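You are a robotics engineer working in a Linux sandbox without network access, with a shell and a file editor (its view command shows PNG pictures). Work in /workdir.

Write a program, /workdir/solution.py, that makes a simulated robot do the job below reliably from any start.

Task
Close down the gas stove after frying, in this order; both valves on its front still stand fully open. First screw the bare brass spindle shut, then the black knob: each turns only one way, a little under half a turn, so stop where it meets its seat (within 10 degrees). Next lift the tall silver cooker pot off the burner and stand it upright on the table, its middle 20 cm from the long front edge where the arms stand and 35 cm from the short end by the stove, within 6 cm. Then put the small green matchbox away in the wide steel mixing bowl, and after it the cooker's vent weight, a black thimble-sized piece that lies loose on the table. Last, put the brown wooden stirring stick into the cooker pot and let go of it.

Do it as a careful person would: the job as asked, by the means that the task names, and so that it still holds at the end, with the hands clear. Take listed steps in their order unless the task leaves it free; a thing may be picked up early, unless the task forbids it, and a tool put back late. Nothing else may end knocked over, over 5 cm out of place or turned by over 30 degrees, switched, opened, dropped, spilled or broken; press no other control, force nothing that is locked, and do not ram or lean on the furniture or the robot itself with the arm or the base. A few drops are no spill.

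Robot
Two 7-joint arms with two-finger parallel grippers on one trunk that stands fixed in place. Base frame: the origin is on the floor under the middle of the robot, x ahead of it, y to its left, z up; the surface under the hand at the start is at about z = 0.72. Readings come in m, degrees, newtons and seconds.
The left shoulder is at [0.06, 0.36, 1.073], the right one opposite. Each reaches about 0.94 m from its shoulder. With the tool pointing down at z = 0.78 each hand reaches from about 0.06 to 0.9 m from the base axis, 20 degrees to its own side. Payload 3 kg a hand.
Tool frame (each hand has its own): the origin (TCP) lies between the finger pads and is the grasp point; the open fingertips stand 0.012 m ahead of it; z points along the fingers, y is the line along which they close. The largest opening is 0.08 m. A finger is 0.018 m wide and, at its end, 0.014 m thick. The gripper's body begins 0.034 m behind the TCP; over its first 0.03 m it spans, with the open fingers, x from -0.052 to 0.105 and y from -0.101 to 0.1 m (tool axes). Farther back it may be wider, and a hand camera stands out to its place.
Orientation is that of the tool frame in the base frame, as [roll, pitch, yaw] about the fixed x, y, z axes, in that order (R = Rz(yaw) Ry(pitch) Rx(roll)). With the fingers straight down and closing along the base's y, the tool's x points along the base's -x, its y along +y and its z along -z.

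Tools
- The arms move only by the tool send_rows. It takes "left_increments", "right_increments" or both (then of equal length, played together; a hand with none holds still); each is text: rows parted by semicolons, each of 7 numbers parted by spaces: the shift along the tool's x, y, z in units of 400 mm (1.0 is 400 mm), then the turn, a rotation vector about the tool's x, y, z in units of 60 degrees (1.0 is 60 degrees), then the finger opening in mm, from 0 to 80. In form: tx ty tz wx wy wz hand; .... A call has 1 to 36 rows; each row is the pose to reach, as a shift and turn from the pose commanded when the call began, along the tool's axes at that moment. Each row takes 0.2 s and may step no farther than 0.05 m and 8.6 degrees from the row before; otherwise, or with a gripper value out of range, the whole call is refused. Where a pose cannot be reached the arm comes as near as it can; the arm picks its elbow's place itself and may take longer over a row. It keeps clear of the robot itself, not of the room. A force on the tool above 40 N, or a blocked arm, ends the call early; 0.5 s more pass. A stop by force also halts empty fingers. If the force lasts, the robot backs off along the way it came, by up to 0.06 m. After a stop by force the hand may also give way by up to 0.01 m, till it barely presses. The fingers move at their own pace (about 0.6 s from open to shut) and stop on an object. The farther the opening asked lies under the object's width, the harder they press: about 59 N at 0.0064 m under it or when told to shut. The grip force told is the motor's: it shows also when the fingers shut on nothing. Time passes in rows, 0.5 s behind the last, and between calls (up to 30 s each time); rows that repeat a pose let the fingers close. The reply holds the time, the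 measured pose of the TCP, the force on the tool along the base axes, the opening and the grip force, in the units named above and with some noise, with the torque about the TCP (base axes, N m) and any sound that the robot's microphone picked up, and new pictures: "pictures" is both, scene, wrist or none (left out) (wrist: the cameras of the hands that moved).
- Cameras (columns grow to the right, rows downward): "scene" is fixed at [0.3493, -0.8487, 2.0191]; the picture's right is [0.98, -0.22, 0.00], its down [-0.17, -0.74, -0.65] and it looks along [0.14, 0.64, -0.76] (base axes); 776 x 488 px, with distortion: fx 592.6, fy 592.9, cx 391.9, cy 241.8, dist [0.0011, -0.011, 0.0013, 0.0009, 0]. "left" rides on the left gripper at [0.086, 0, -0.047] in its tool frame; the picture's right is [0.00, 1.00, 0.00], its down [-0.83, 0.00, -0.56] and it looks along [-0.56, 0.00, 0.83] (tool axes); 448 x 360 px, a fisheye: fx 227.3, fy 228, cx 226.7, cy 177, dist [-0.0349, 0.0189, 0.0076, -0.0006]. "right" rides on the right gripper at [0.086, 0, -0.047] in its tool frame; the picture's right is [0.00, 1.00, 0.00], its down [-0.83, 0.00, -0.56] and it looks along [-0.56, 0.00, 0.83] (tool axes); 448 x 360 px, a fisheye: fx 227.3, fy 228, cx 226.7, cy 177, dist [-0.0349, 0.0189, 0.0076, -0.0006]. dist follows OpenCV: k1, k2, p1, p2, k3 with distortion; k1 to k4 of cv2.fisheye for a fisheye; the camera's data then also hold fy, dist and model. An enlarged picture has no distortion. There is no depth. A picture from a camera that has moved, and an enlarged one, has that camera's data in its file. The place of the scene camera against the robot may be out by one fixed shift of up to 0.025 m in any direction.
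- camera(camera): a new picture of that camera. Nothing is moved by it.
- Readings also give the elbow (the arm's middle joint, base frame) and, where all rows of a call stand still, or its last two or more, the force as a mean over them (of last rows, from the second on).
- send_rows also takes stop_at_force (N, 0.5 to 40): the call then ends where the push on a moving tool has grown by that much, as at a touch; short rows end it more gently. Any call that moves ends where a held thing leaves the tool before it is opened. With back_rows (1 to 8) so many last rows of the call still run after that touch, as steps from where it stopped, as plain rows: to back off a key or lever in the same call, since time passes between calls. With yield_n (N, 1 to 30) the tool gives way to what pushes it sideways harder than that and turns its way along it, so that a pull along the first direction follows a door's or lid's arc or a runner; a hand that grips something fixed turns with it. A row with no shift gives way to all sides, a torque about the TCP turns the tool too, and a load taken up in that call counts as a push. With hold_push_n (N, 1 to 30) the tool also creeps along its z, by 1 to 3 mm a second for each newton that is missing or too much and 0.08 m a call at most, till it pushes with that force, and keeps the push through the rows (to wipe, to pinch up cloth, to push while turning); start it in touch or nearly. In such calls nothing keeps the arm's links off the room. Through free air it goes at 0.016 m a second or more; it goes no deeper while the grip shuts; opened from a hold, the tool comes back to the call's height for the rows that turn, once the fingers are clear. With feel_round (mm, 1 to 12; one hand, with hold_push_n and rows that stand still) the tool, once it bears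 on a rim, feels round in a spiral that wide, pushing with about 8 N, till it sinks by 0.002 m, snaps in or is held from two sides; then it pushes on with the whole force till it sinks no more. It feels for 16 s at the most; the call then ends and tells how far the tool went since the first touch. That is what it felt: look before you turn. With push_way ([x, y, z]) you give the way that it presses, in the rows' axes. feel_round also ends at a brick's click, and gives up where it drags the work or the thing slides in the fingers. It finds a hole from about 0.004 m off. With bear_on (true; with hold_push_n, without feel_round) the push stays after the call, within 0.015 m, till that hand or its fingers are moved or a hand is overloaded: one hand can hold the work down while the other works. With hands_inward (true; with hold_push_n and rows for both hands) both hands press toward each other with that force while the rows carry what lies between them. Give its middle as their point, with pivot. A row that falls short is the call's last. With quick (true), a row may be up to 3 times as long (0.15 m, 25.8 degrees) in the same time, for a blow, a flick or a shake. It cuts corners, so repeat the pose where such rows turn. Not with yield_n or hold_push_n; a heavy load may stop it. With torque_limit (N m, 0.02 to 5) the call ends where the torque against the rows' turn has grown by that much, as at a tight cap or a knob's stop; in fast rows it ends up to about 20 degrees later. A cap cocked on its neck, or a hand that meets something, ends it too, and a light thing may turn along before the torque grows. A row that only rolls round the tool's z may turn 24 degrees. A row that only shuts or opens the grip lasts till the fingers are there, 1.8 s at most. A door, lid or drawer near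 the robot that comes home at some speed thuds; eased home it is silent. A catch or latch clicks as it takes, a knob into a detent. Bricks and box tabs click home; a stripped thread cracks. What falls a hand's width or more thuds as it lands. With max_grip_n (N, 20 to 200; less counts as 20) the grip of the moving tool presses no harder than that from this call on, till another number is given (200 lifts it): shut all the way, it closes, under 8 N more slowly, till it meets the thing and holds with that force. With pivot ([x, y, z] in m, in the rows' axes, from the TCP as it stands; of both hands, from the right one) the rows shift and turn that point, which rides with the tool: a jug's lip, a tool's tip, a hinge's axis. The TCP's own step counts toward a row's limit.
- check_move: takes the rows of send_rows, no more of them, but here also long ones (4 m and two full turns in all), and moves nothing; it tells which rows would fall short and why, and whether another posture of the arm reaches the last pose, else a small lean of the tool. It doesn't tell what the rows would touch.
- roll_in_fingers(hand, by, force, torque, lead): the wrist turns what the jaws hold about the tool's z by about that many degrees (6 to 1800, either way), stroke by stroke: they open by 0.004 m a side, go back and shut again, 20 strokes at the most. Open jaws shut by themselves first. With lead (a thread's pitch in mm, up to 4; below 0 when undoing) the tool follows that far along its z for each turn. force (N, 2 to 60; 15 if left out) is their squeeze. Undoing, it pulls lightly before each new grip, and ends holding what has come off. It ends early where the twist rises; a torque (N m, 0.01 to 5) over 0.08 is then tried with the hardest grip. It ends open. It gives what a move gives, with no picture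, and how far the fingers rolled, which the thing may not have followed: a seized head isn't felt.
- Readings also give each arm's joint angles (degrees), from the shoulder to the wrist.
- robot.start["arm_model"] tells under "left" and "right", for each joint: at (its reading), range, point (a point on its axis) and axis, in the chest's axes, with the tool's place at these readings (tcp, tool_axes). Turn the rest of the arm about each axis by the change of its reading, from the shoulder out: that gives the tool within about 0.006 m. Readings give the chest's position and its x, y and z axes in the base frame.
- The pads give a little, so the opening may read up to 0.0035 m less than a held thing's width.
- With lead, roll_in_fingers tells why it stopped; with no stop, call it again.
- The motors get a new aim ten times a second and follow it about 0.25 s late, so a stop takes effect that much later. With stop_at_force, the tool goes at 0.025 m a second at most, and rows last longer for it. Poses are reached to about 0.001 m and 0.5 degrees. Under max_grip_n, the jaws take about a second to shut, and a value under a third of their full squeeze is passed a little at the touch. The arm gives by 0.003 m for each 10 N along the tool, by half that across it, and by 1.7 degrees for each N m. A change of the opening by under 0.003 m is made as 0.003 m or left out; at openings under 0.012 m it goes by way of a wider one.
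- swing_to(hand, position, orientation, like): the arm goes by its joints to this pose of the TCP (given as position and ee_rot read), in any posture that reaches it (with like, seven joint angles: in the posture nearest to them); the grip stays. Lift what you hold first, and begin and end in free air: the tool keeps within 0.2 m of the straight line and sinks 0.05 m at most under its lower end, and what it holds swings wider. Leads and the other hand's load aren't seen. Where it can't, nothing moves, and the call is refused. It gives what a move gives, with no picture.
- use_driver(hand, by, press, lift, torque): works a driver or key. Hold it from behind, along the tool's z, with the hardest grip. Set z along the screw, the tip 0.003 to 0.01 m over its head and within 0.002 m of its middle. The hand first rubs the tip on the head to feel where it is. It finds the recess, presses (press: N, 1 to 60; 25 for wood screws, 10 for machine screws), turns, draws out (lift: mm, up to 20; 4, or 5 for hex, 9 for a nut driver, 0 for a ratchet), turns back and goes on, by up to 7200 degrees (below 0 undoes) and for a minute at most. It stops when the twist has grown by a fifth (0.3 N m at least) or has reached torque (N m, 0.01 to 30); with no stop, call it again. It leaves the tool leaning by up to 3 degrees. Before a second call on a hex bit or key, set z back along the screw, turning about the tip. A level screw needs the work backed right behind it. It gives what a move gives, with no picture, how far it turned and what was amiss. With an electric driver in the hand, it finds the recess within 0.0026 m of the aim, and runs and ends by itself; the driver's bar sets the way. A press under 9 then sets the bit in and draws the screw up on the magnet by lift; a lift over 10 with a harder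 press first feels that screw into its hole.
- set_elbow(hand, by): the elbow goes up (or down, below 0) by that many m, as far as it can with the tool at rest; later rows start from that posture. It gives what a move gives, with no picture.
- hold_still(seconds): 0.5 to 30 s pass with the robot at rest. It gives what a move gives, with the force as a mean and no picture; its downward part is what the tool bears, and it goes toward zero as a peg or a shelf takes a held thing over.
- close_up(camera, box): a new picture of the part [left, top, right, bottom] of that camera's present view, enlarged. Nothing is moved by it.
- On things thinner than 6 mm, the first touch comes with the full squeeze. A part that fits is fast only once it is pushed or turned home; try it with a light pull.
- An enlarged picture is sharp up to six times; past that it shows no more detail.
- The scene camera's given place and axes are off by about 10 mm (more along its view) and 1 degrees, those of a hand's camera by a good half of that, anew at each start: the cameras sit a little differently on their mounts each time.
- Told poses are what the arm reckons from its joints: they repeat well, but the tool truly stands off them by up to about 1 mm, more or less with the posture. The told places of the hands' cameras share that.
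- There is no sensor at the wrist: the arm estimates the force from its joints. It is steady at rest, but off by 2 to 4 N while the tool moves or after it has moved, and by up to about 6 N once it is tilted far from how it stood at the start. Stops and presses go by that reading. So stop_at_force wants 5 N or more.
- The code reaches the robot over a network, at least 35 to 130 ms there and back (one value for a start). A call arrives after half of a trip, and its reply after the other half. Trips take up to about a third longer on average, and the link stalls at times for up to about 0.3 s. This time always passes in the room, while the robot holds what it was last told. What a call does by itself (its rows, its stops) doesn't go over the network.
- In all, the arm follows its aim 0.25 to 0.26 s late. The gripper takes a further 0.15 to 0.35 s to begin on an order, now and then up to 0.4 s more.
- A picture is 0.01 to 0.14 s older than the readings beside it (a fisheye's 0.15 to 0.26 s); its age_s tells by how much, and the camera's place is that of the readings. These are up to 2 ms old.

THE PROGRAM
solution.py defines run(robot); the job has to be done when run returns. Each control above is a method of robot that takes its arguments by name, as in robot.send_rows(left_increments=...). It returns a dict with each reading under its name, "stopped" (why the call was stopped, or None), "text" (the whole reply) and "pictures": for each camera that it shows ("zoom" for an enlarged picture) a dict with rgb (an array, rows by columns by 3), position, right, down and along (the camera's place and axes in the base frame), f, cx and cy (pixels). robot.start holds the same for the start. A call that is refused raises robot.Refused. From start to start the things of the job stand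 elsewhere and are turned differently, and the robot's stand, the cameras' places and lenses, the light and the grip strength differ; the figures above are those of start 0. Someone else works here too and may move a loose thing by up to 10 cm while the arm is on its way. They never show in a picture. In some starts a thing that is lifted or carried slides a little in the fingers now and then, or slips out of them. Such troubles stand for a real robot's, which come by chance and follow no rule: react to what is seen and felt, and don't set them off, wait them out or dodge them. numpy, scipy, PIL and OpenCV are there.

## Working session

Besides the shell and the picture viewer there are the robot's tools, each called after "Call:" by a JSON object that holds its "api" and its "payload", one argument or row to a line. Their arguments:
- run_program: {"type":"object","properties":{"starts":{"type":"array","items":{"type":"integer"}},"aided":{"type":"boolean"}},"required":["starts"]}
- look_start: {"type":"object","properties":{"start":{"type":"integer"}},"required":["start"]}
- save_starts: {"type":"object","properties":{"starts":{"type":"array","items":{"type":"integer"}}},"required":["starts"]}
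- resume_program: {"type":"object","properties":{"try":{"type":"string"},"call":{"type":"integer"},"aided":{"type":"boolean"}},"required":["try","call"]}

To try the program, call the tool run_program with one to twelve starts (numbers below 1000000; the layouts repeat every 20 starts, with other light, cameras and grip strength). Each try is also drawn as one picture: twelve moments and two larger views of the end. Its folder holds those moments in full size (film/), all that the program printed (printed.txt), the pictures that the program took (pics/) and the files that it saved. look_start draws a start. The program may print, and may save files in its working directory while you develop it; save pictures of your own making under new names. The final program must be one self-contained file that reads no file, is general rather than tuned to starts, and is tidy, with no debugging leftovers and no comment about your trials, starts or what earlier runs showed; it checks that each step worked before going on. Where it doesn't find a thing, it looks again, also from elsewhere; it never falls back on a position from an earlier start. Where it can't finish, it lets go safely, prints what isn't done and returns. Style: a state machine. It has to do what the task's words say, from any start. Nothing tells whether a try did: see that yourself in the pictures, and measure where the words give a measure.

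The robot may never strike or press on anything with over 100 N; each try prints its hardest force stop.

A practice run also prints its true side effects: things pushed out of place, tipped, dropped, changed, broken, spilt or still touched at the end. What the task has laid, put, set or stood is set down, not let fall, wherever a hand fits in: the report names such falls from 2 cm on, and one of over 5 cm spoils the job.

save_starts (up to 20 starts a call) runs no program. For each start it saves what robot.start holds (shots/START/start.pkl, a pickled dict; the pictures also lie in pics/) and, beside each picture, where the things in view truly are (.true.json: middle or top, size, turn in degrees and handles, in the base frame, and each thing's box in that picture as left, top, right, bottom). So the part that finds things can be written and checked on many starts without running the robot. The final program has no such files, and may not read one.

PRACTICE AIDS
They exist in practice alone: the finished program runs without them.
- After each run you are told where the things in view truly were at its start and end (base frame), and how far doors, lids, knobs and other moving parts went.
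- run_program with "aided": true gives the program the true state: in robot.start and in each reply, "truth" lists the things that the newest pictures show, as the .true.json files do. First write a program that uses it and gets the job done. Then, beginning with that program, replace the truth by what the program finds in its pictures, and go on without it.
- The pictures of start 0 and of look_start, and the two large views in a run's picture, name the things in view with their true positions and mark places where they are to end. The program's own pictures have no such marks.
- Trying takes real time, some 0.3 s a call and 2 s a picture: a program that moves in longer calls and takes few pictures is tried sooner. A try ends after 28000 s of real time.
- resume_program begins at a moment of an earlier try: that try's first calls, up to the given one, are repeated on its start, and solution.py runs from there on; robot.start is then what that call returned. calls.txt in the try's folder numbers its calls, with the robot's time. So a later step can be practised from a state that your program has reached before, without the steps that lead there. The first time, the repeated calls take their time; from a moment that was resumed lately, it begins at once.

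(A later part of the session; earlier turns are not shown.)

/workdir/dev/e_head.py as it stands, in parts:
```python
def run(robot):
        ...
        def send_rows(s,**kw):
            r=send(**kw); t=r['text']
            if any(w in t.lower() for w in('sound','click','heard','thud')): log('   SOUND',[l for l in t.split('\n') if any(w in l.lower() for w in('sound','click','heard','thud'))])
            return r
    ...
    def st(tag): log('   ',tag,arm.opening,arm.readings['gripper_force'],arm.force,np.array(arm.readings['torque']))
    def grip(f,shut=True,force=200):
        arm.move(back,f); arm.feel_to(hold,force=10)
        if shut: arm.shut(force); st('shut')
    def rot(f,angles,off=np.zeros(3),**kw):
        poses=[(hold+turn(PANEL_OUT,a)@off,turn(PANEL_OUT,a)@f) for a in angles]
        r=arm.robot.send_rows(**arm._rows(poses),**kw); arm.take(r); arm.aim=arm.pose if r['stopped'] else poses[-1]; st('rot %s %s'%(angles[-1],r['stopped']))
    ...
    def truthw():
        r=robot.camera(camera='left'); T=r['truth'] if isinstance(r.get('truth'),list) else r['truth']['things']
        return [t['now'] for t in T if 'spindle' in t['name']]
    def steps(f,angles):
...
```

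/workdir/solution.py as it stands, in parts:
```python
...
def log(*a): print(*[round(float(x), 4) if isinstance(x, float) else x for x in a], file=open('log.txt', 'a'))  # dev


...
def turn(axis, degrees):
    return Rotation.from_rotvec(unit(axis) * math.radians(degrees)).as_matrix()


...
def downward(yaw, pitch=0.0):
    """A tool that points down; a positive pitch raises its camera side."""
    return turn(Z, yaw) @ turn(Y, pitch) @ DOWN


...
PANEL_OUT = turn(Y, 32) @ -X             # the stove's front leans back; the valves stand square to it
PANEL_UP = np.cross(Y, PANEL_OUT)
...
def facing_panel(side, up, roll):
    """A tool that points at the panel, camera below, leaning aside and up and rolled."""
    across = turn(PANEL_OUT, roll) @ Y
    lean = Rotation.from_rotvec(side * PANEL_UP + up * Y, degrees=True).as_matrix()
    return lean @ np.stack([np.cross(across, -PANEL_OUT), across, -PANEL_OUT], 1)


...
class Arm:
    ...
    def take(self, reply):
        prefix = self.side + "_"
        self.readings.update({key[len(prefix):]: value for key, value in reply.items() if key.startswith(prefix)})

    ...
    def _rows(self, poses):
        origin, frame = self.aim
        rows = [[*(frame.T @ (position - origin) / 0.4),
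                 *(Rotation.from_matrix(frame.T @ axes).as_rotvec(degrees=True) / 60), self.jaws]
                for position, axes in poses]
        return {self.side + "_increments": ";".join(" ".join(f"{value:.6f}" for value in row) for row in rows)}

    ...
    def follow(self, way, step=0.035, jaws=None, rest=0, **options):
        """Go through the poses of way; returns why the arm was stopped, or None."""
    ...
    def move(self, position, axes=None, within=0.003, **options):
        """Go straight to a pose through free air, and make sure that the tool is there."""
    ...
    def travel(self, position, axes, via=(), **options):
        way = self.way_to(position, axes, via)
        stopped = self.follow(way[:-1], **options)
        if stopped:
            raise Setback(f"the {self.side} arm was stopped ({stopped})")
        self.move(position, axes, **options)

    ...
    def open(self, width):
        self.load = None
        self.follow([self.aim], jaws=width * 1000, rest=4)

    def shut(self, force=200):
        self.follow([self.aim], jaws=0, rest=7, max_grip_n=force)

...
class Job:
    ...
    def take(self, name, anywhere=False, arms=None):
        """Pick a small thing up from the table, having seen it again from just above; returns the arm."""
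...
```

View /workdir/v/m.png

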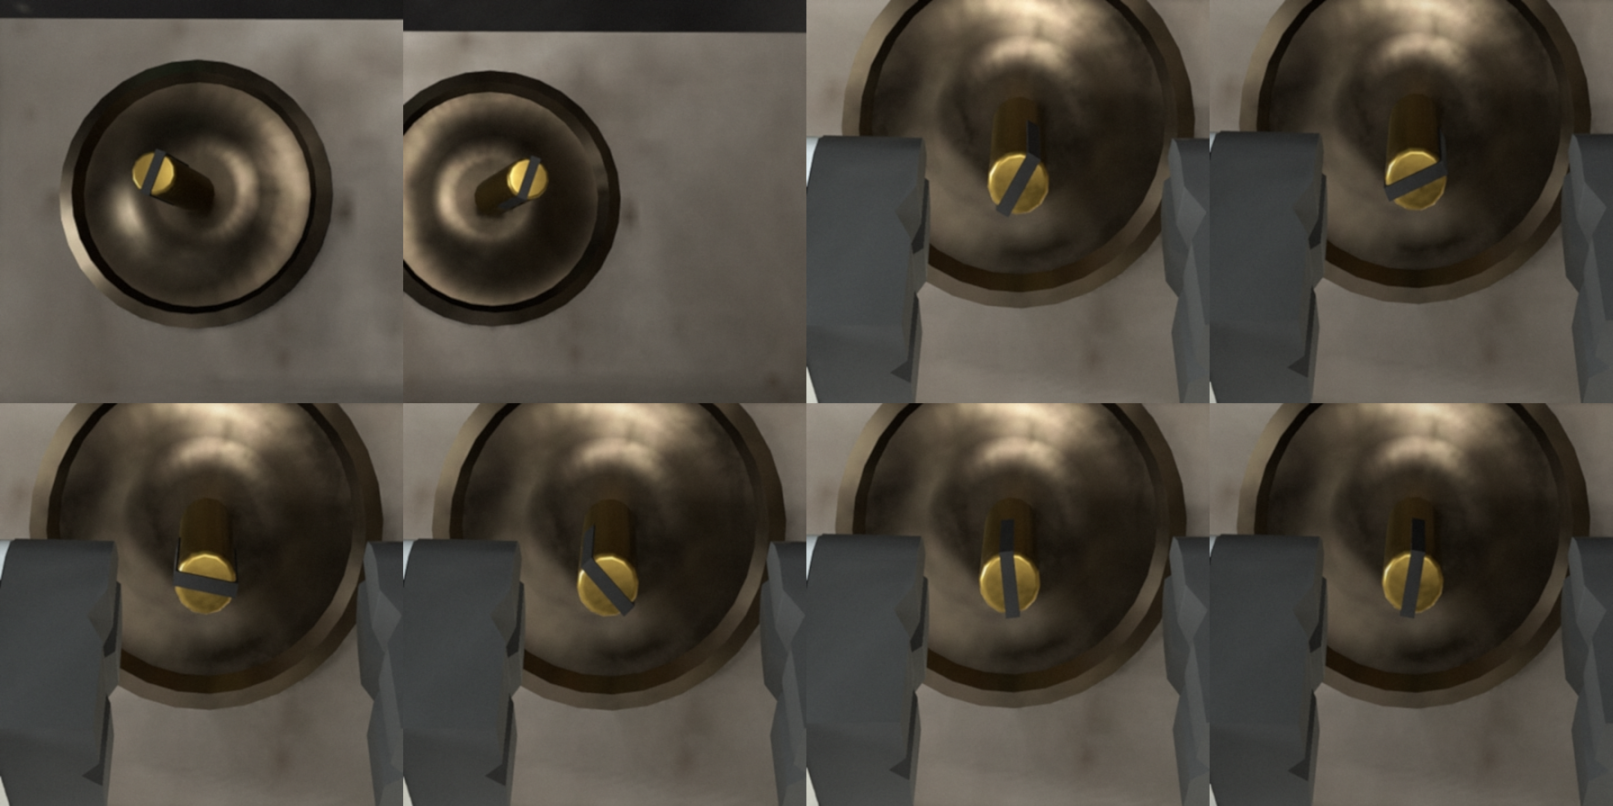

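```bash
cd /workdir
cat > /tmp/body.py <<'EOF'
    f=facing_panel(0,0,180+29)
    arm.move(np.array([0.52,0.272,0.95]),downward(0)); arm.move(np.array([0.52,0.272,0.95]),downward(-165))
    arm.move(tip+PANEL_OUT*0.1,f); arm.move(back,f); log(arm.readings['joint angles'])
    arm.move(hold,step=0.006); arm.shut(); st('shut'); log(truthw())
    t=robot.hold_still(seconds=0.5)['time_s']
    rot(f,[-24*0.99,-47.5,-71]); log(truthw(),arm.readings['joint angles'],robot.hold_still(seconds=0.5)['time_s']-t)
    arm.open(0.024); arm.move(back); log(truthw())
EOF
cat src/*.py dev/e_head.py /tmp/body.py | sed "s/return \[t\['now'\] for t in T if 'spindle' in t\['name'\]\]/return [t['now'] for t in T if 'spindle' in t['name']]/" > solution.py
```

```text
(no output)
```

Call:
{"api": "resume_program", "payload": {
  "try": "022_start18",
  "call": 69,
  "aided": true
}}

```text
start 18: the program ran to its end; ended at 111 s after 14 calls; force stops 0; side effects: none; picture: runs/034_start18/film.png
truly, at the start (base frame, m): brass gas spindle middle [0.661, 0.272, 0.795], turned to 160.0 degrees (shut 0.0, open 160.0); black gas knob middle [0.661, -0.092, 0.795], turned to 160.0 degrees (shut 0.0, open 160.0); pressure cooker pot middle [0.833, 0.253, 0.913], turned -90.0 degrees; cooking table top [0.535, -0.316, 0.72], turned -90.0 degrees; matchbox middle [0.572, 0.228, 0.727], turned -42.0 degrees; steel mixing bowl middle [0.28, -0.371, 0.751], turned 90.0 degrees; cooker vent weight middle [0.469, -0.473, 0.729], turned 102.0 degrees; wooden stirring stick middle [0.452, 0.157, 0.724], turned -94.0 degrees; power key middle [0.694, -0.147, 0.898], slid to -0.0 (shut 0.0, open 0.002); plus key middle [0.703, -0.107, 0.9], slid to -0.0 (shut 0.0, open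 0.002); blue jar lid middle [0.598, -0.189, 0.838], turned -90.0 degrees; minus key middle [0.709, -0.017, 0.9], slid to -0.0 (shut 0.0, open 0.002); egg middle [0.823, -0.102, 0.927], turned 169.0 degrees; egg middle [0.83, -0.048, 0.927], turned 22.0 degrees; turmeric jar middle [0.598, -0.189, 0.781], turned -90.0 degrees
truly, at the end (base frame, m): brass gas spindle middle [0.661, 0.272, 0.795], turned to 113.7 degrees (shut 0.0, open 160.0); pressure cooker pot middle [0.833, 0.253, 0.913], turned -90.0 degrees; cooking table top [0.535, -0.316, 0.72], turned -90.0 degrees; matchbox middle [0.572, 0.228, 0.727], turned -42.0 degrees; steel mixing bowl middle [0.28, -0.371, 0.751], turned 90.0 degrees; cooker vent weight middle [0.469, -0.473, 0.729], turned 102.0 degrees; wooden stirring stick middle [0.452, 0.157, 0.724], turned -94.0 degrees; spent match middle [0.706, 0.221, 0.826], turned 47.0 degrees; eggshell piece middle [0.623, 0.248, 0.722], turned -130.0 degrees; bunched plastic bag middle [0.598, 0.32, 0.734]; onion peel middle [0.609, 0.309, 0.722], turned -70.0 degrees; dry peel flake middle [0.646, 0.23, 0.721], turned -100.0 degrees; spent match middle [0.733, 0.262, 0.826], turned 16.0 degrees; eggshell piece middle [0.628, 0.212, 0.722], turned -70.0 degrees; onion peel middle [0.583, 0.312, 0.722], turned 0.0 degrees; matchbox tray middle [0.572, 0.228, 0.726], slid to 0.0 (shut 0.0, open 0.036)
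truly, parts that move: brass gas spindle turns from 0 (shut) to 160 (open) degrees: 160 at the start, 113.7 to 160 on the way, 113.7 at the end; black gas knob turns from 0 (shut) to 160 (open) degrees: 160 at the start, 160 to 160 on the way, 160 at the end; power key slides from 0 (shut) to 2 (open) mm: -0 at the start, -0 to -0 on the way, -0 at the end; plus key slides from 0 (shut) to 2 (open) mm: -0 at the start, -0 to -0 on the way, -0 at the end; minus key slides from 0 (shut) to 2 (open) mm: -0 at the start, -0 to -0 on the way, -0 at the end; matchbox tray slides from 0 (shut) to 36 (open) mm: 0 at the start, 0 to 0 on the way, 0 at the end
```

```bash
cd /workdir && cat runs/034_start18/log.txt | cut -c1-300; cat runs/034_start18/printed.txt | tail -5
```

```text
[122.9, -54.2, -120.5, 133.3, -160.8, 48.6, -27.7]
    shut 0.0069 50.9 [-1.4 -2.4  5.8] [ 0.2   0.37 -0.01]
[127.9]
    rot -71 None 0.0069 51.0 [-3.2 -0.5  4.2] [0.3  0.37 0.35]
[113.7] [147.2, -40.6, -141.0, 125.8, -161.7, 40.6, -77.6] 2.5
[113.7]
```

```bash
cd /workdir && cat >> dev/e_head.py <<'EOF'
    def go(poses,**kw):
        for i in range(0,len(poses),36):
            r=arm.robot.send_rows(**arm._rows(poses[i:i+36]),**kw); arm.take(r); arm.aim=arm.pose if r['stopped'] else poses[i:i+36][-1]
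            if r['stopped']: log('   stopped',r['stopped']); break
    def uo(v): return np.round(np.array([PANEL_UP,PANEL_OUT,Y])@v,1)
EOF
cat > /tmp/body.py <<'EOF'
    # 1 slow
    f=turn(PANEL_OUT,10)@facing_panel(0,40,0); grip(f); log('start',truthw())
    for k in range(4):
        go([(hold,turn(PANEL_OUT,-a)@f) for a in np.linspace(6*k,6*k+6,13)[1:]]); log('slow',6*k+6,truthw(),uo(arm.force))
    arm.open(0.02); arm.move(back,first,step=0.015); log('released',truthw())
    # 2 wedge
    for lean,th,push in((58,12,0.007),(58,-12,0.007)):
        f0=turn(PANEL_OUT,10)@facing_panel(0,lean,0); e=np.cross(PANEL_OUT,f0[:,1]); f=turn(e,th)@f0
        local=np.array([0.003,0,0.008])
        def pose(a,p): g=turn(PANEL_OUT,a)@f; return tip-g@(local-Z*p),g
        log('fingers point to y',round(f[1,2]-f0[1,2],2))
        arm.jaws=16; arm.move(*pose(0,-0.02)); arm.move(*pose(0,0),step=0.005); arm.shut(); F0=arm.force
        arm.follow([pose(0,push)],step=0.003,rest=1); log(' pushed',arm.opening,uo(arm.force-F0),uo((arm.pose[0]-pose(0,0)[0])*1000))
        for k in range(6):
            go([pose(-a,push) for a in np.linspace(6*k,6*k+6,5)[1:]]); log(' wedge',6*k+6,truthw(),arm.opening,uo(arm.force-F0),uo((arm.pose[0]-pose(-6*k-6,0)[0])*1000))
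        arm.follow([arm.pose]); arm.open(0.016); arm.move(*pose(-36,-0.02)); arm.move(back,first); log('released',truthw())
    # 3 slip force at full grip, pushing in
    h=tip+PANEL_OUT*0.004; arm.move(h,first,step=0.006); arm.shut(); F0=arm.force; p0=arm.pose[0]; seq=[]
    for k in range(1,16):
        arm.follow([(h-PANEL_OUT*0.001*k,first)],rest=1); seq.append((round((arm.force-F0)@PANEL_OUT),round((p0-arm.pose[0])@PANEL_OUT*1000,1)))
        if seq[-1][1]>3 or seq[-1][0]>34: break
    log('push in',seq); arm.follow([arm.pose]); arm.open(0.024); arm.move(back,first)
    # 4 roll_in_fingers
    f=facing_panel(0,0,180+10)
    arm.move(np.array([0.52,0.272,0.95]),downward(0)); arm.move(np.array([0.52,0.272,0.95]),downward(-165))
    arm.move(tip+PANEL_OUT*0.1,f); arm.move(back,f); arm.move(hold,step=0.006)
    r=robot.roll_in_fingers(hand='left',by=60,force=60,torque=1.0); log(r['text'][:700]); log(truthw())
EOF
cat src/*.py dev/e_head.py /tmp/body.py > solution.py
```

```text
(no output)
```

Call:
{"api": "resume_program", "payload": {
  "try": "022_start18",
  "call": 76,
  "aided": true
}}

```text
start 18: the program ran to its end; ended at 205 s after 81 calls; force stops 0; side effects: none; picture: runs/035_start18/film.png
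truly, at the start (base frame, m): brass gas spindle middle [0.661, 0.272, 0.795], turned to 160.0 degrees (shut 0.0, open 160.0); black gas knob middle [0.661, -0.092, 0.795], turned to 160.0 degrees (shut 0.0, open 160.0); pressure cooker pot middle [0.833, 0.253, 0.913], turned -90.0 degrees; cooking table top [0.535, -0.316, 0.72], turned -90.0 degrees; matchbox middle [0.572, 0.228, 0.727], turned -42.0 degrees; steel mixing bowl middle [0.28, -0.371, 0.751], turned 90.0 degrees; cooker vent weight middle [0.469, -0.473, 0.729], turned 102.0 degrees; wooden stirring stick middle [0.452, 0.157, 0.724], turned -94.0 degrees; power key middle [0.694, -0.147, 0.898], slid to -0.0 (shut 0.0, open 0.002); plus key middle [0.703, -0.107, 0.9], slid to -0.0 (shut 0.0, open 0.002); blue jar lid middle [0.598, -0.189, 0.838], turned -90.0 degrees; minus key middle [0.709, -0.017, 0.9], slid to -0.0 (shut 0.0, open 0.002); egg middle [0.823, -0.102, 0.927], turned 169.0 degrees; egg middle [0.83, -0.048, 0.927], turned 22.0 degrees; turmeric jar middle [0.598, -0.189, 0.781], turned -90.0 degrees
truly, at the end (base frame, m): brass gas spindle middle [0.661, 0.272, 0.795], turned to 89.6 degrees (shut 0.0, open 160.0); pressure cooker pot middle [0.833, 0.253, 0.913], turned -90.0 degrees; cooking table top [0.535, -0.316, 0.72], turned -90.0 degrees; matchbox middle [0.572, 0.228, 0.727], turned -42.0 degrees; steel mixing bowl middle [0.28, -0.371, 0.751], turned 90.0 degrees; cooker vent weight middle [0.469, -0.473, 0.729], turned 102.0 degrees; wooden stirring stick middle [0.452, 0.157, 0.724], turned -94.0 degrees; spent match middle [0.706, 0.221, 0.826], turned 47.0 degrees; spent match middle [0.733, 0.262, 0.826], turned 16.0 degrees; eggshell piece middle [0.623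, 0.248, 0.722], turned -130.0 degrees; dry peel flake middle [0.646, 0.23, 0.721], turned -100.0 degrees; bunched plastic bag middle [0.598, 0.32, 0.734]; spent match middle [0.719, 0.198, 0.826], turned 42.0 degrees; eggshell piece middle [0.628, 0.212, 0.722], turned -70.0 degrees; eggshell piece middle [0.598, 0.333, 0.722], turned -140.0 degrees; dry peel flake middle [0.607, 0.198, 0.721], turned -10.0 degrees
truly, parts that move: brass gas spindle turns from 0 (shut) to 160 (open) degrees: 160 at the start, 89.3 to 160 on the way, 89.6 at the end; black gas knob turns from 0 (shut) to 160 (open) degrees: 160 at the start, 160 to 160 on the way, 160 at the end; power key slides from 0 (shut) to 2 (open) mm: -0 at the start, -0 to -0 on the way, -0 at the end; plus key slides from 0 (shut) to 2 (open) mm: -0 at the start, -0 to -0 on the way, -0 at the end; minus key slides from 0 (shut) to 2 (open) mm: -0 at the start, -0 to -0 on the way, -0 at the end; matchbox tray slides from 0 (shut) to 36 (open) mm: 0 at the start, 0 to 0 on the way, 0 at the end
```

```bash
cd /workdir && cat runs/035_start18/log.txt | cut -c1-400; cat runs/035_start18/printed.txt | tail -5
```

```text
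    shut 0.0069 50.7 [ 0.3 -2.4  0.7] [0.19 0.16 0.08]
start [90.5]
slow 6 [89.6] [ 2.   1.  -1.4]
slow 12 [89.5] [ 2.1 -0.8 -2.7]
slow 18 [89.5] [ 2.5  0.  -2.9]
slow 24 [89.4] [ 2.2  0.1 -1.7]
released [89.4]
fingers point to y -0.11
 pushed 0.0084 [ 7.1 14.1  2.8] [-0.6 -0.1  0.7]
 wedge 6 [89.4] 0.0084 [ 7.3 14.4  2.4] [-0.2 -0.2  0.8]
 wedge 12 [89.4] 0.008 [ 7.4 14.9  3.4] [0.2 0.1 0.5]
 wedge 18 [89.4] 0.0082 [ 9.9 14.9  2.4] [ 0.4 -0.3  0.5]
 wedge 24 [89.4] 0.008 [ 9.6 12.5  2.2] [ 1.  -0.3  0.4]
 wedge 30 [89.4] 0.0078 [10.  11.3  0.1] [ 0.9 -0.1  0.2]
 wedge 36 [89.4] 0.008 [11.9  9.2 -0.5] [ 1.5 -0.3 -0.1]
released [89.4]
fingers point to y 0.11
 pushed 0.008 [ 9.5 13.3  1.9] [ 0.4  0.4 -1.4]
 wedge 6 [89.4] 0.008 [ 9.  15.2  2.7] [ 0.8  0.1 -1.2]
 wedge 12 [89.4] 0.0078 [ 9.1 14.7  3.2] [ 0.6  0.  -1.4]
 wedge 18 [89.4] 0.0078 [10.3 13.2 -0.4] [ 0.9  0.1 -1.3]
 wedge 24 [89.4] 0.0078 [11.2 13.   0.6] [ 1.  -0.1 -1.4]
 wedge 30 [89.3] 0.0076 [11.  13.2 -0.4] [ 0.9  0.1 -1.8]
 wedge 36 [89.3] 0.0076 [11.1 12.5 -1.4] [ 1.1  0.  -1.9]
released [89.3]
push in [(3, 0.0), (7, 0.0), (11, 0.0), (16, 0.0), (17, 0.0), (21, 0.0), (25, 0.0), (27, 0.0), (29, 0.1), (29, 1.3), (30, 2.2), (30, 3.4)]
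time_s: 204.4
left_position: [0.6549, 0.2718, 0.7986]
left_ee_rot: [-129.2, -33.1, -66.2]
left_force: [-1.8, -0.6, 4.5]
left_mean force: [-1.24, -1.06, 4.92]
left_torque: [0.26, 0.37, 0.2]
left_opening: 0.0141
left_gripper_force: 0.0
left_joint angles: [-13.2, 34.1, 21.1, 124.5, -163.6, 37.1, -70.9]
left_elbow: [0.3011, 0.3859, 1.2921]
right_position: [0.2411, -0.6598, 1.18]
right_ee_rot: [-180.0, -0.2, 179.8]
right_force: [-0.8, 0.6, 0.6]
right_mean force: [-0.63, 0.36, 0.57]
right_torque: [-0.09, -0.13, -0.04]
right_opening: 0.08
right_gripper_force: 0.0
right_joint angles: [-19.5, -44.8, -28.6, 137.2, -19.9, 84.4, -38.3]
right_elbow: [-0.1151, -0.34, 1.3479]
chest position: [0.0002, 0.000
[89.6]
```

```bash
cd /workdir && cat > /tmp/body.py <<'EOF'
    def drag(tag,p,f,n,d,press=14,steps=12,step=0.001):
        # p: touching pose; n: push direction; d: drag direction
        arm.move(p-n*0.004,f,step=0.008); F0=arm.force; k=-0.004
        while -(arm.force-F0)@n<press and k<0.02:
            k+=0.0015; arm.follow([(p+n*k,f)],rest=1)
        p0=arm.pose[0]; seq=[]
        for j in range(1,steps+1):
            arm.follow([(p+n*k+d*step*j,f)],rest=1); G=-(arm.force-F0); seq.append((round(G@n),round(G@d,1),round((arm.pose[0]-p0)@d*1000,1)))
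            if seq[-1][2]>2.5: break
        log(tag,seq); arm.follow([(arm.pose[0]-n*0.006,f)],rest=1)
    arm.shut()
    f=facing_panel(0,25,0); local=np.array([-0.008,0.006,0.012])
    def pose(a,depth): g=turn(PANEL_OUT,a)@f; return tip-PANEL_OUT*depth-g@local,g
    arm.move(*pose(0,-0.008))
    arm.follow([pose(0,0.0105)],step=0.003,rest=1); log('press',uo(arm.force),truthw())
    go([pose(-a,0.0105) for a in np.linspace(0,24,13)[1:]]); log('turned',uo(arm.force),truthw())
    arm.follow([pose(-24,-0.008)]); arm.move(*pose(0,-0.008))
    drag('tip edge on spindle end',pose(0,0)[0],f,-PANEL_OUT,Y,press=18)
    f=facing_panel(0,40,0); arm.move(back,f)
    p=tip-PANEL_OUT*0.004-f[:,2]*0.004+Y*0.0178
    arm.move(p+PANEL_OUT*0.03+Y*0.004,f)
    drag('outer side on spindle',p,f,-Y,PANEL_OUT)
    arm.move(p+PANEL_OUT*0.04+Y*0.004,f)
    arm.travel(np.array([0.45,0.33,0.76]),downward(0))
    drag('tips on table',np.array([0.45,0.33,0.7324]),downward(0),-Z,Y)
    f=downward(-90); h=np.array([0.833-0.098,0.253,0.98])
    arm.travel(h+Z*0.06,f,jaws=50); arm.move(h-Z*0.004,step=0.006); arm.shut(20); F0=arm.force; p0=arm.pose[0]; seq=[]; h=arm.aim[0]
    for k in range(1,14):
        arm.follow([(h-Z*0.001*k,f)],rest=1); seq.append((round((arm.force-F0)@Z),round((p0-arm.pose[0])@Z*1000,1)))
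        if seq[-1][1]>3 or seq[-1][0]>30: break
    log('pot rim',arm.readings['gripper_force'],arm.opening,seq); arm.follow([arm.pose]); arm.open(0.05); arm.move(h+Z*0.06)
EOF
cat src/*.py dev/e_head.py /tmp/body.py > solution.py
```

```text
(no output)
```

Call:
{"api": "resume_program", "payload": {
  "try": "022_start18",
  "call": 69,
  "aided": true
}}

```text
start 18: the program ran to its end; ended at 192 s after 89 calls; force stops 0; side effects: none; picture: runs/036_start18/film.png
truly, at the start (base frame, m): brass gas spindle middle [0.661, 0.272, 0.795], turned to 160.0 degrees (shut 0.0, open 160.0); black gas knob middle [0.661, -0.092, 0.795], turned to 160.0 degrees (shut 0.0, open 160.0); pressure cooker pot middle [0.833, 0.253, 0.913], turned -90.0 degrees; cooking table top [0.535, -0.316, 0.72], turned -90.0 degrees; matchbox middle [0.572, 0.228, 0.727], turned -42.0 degrees; steel mixing bowl middle [0.28, -0.371, 0.751], turned 90.0 degrees; cooker vent weight middle [0.469, -0.473, 0.729], turned 102.0 degrees; wooden stirring stick middle [0.452, 0.157, 0.724], turned -94.0 degrees; power key middle [0.694, -0.147, 0.898], slid to -0.0 (shut 0.0, open 0.002); plus key middle [0.703, -0.107, 0.9], slid to -0.0 (shut 0.0, open 0.002); blue jar lid middle [0.598, -0.189, 0.838], turned -90.0 degrees; minus key middle [0.709, -0.017, 0.9], slid to -0.0 (shut 0.0, open 0.002); egg middle [0.823, -0.102, 0.927], turned 169.0 degrees; egg middle [0.83, -0.048, 0.927], turned 22.0 degrees; turmeric jar middle [0.598, -0.189, 0.781], turned -90.0 degrees
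truly, at the end (base frame, m): brass gas spindle middle [0.661, 0.272, 0.795], turned to 127.9 degrees (shut 0.0, open 160.0); black gas knob middle [0.661, -0.092, 0.795], turned to 160.0 degrees (shut 0.0, open 160.0); pressure cooker pot middle [0.837, 0.253, 0.913], turned -90.0 degrees; cooking table top [0.535, -0.316, 0.72], turned -90.0 degrees; matchbox middle [0.572, 0.228, 0.727], turned -42.0 degrees; steel mixing bowl middle [0.28, -0.371, 0.751], turned 90.0 degrees; cooker vent weight middle [0.469, -0.473, 0.729], turned 102.0 degrees; wooden stirring stick middle [0.452, 0.157, 0.724], turned -94.0 degrees; spent match middle [0.733, 0.262, 0.826], turned 16.0 degrees; spent match middle [0.706, 0.221, 0.826], turned 47.0 degrees; spent match middle [0.719, 0.198, 0.826], turned 42.0 degrees; spent match middle [0.733, 0.153, 0.826], turned -28.0 degrees; minus key middle [0.709, -0.017, 0.9], slid to -0.0 (shut 0.0, open 0.002); gas stove middle [0.828, 0.076, 0.782], turned -90.0 degrees; dry peel flake middle [0.646, 0.23, 0.721], turned -100.0 degrees; eggshell piece middle [0.623, 0.248, 0.722], turned -130.0 degrees
truly, parts that move: brass gas spindle turns from 0 (shut) to 160 (open) degrees: 160 at the start, 127.8 to 160 on the way, 127.9 at the end; black gas knob turns from 0 (shut) to 160 (open) degrees: 160 at the start, 160 to 160 on the way, 160 at the end; power key slides from 0 (shut) to 2 (open) mm: -0 at the start, -0 to -0 on the way, -0 at the end; plus key slides from 0 (shut) to 2 (open) mm: -0 at the start, -0 to -0 on the way, -0 at the end; minus key slides from 0 (shut) to 2 (open) mm: -0 at the start, -0 to -0 on the way, -0 at the end; matchbox tray slides from 0 (shut) to 36 (open) mm: 0 at the start, 0 to 0 on the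 way, 0 at the end
```

```bash
cd /workdir && cat runs/036_start18/log.txt | cut -c1-400; cat runs/036_start18/printed.txt | tail -5
```

```text
press [ 1.1 35.7  1. ] [127.9]
turned [ 4.  34.   1.3] [127.9]
tip edge on spindle end [(23, 0.1, 0.0), (24, 2.3, 0.1), (23, 4.0, 0.1), (22, 5.8, 0.2), (24, 6.2, 0.2), (23, 7.4, 0.2), (21, 8.9, 0.3), (23, 10.8, 0.3), (21, 11.3, 1.0), (21, 12.3, 1.5), (20, 14.6, 1.5), (22, 13.2, 3.5)]
outer side on spindle [(15, 4.3, -0.1), (14, 6.9, 0.0), (14, 9.7, 0.0), (14, 13.3, 0.3), (14, 13.4, 0.3), (13, 14.3, 2.3), (12, 15.4, 3.1)]
tips on table [(14, 2.1, 0.0), (14, 5.5, 0.0), (14, 7.8, 0.0), (14, 11.0, 0.0), (13, 13.1, 0.1), (13, 13.5, 1.5), (13, 13.6, 1.5), (13, 14.0, 3.0)]
pot rim 20.0 0.0158 [(1, 0.2), (1, 0.2), (3, 0.2), (5, 0.2), (6, 0.2), (8, 0.2), (10, 0.2), (12, 0.2), (13, 0.2), (15, 1.0), (16, 1.2), (17, 1.2), (18, 1.2)]
```

```bash
cd /workdir && ls && cat build.sh && wc -l src/*.py
```

```text
__pycache__
build.sh
dev
mont.py
pics
runs
shots
solution.py
src
start0
summ.py
v
#!/bin/sh
# build.sh [final]: concatenates src/ into solution.py; "final" drops the lines marked "# dev"
cd /workdir
if [ "$1" = final ]; then cat src/*.py | grep -v '# dev$' > solution.py; else cat src/*.py > solution.py; fi
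python3 -m py_compile solution.py
  140 src/a_geometry.py
   72 src/b1_calib.py
   64 src/b2_valves.py
  158 src/b3_things.py
  124 src/b4_room.py
  201 src/c_arm.py
  162 src/d_plan.py
  500 src/e_job.py
 1421 total
```

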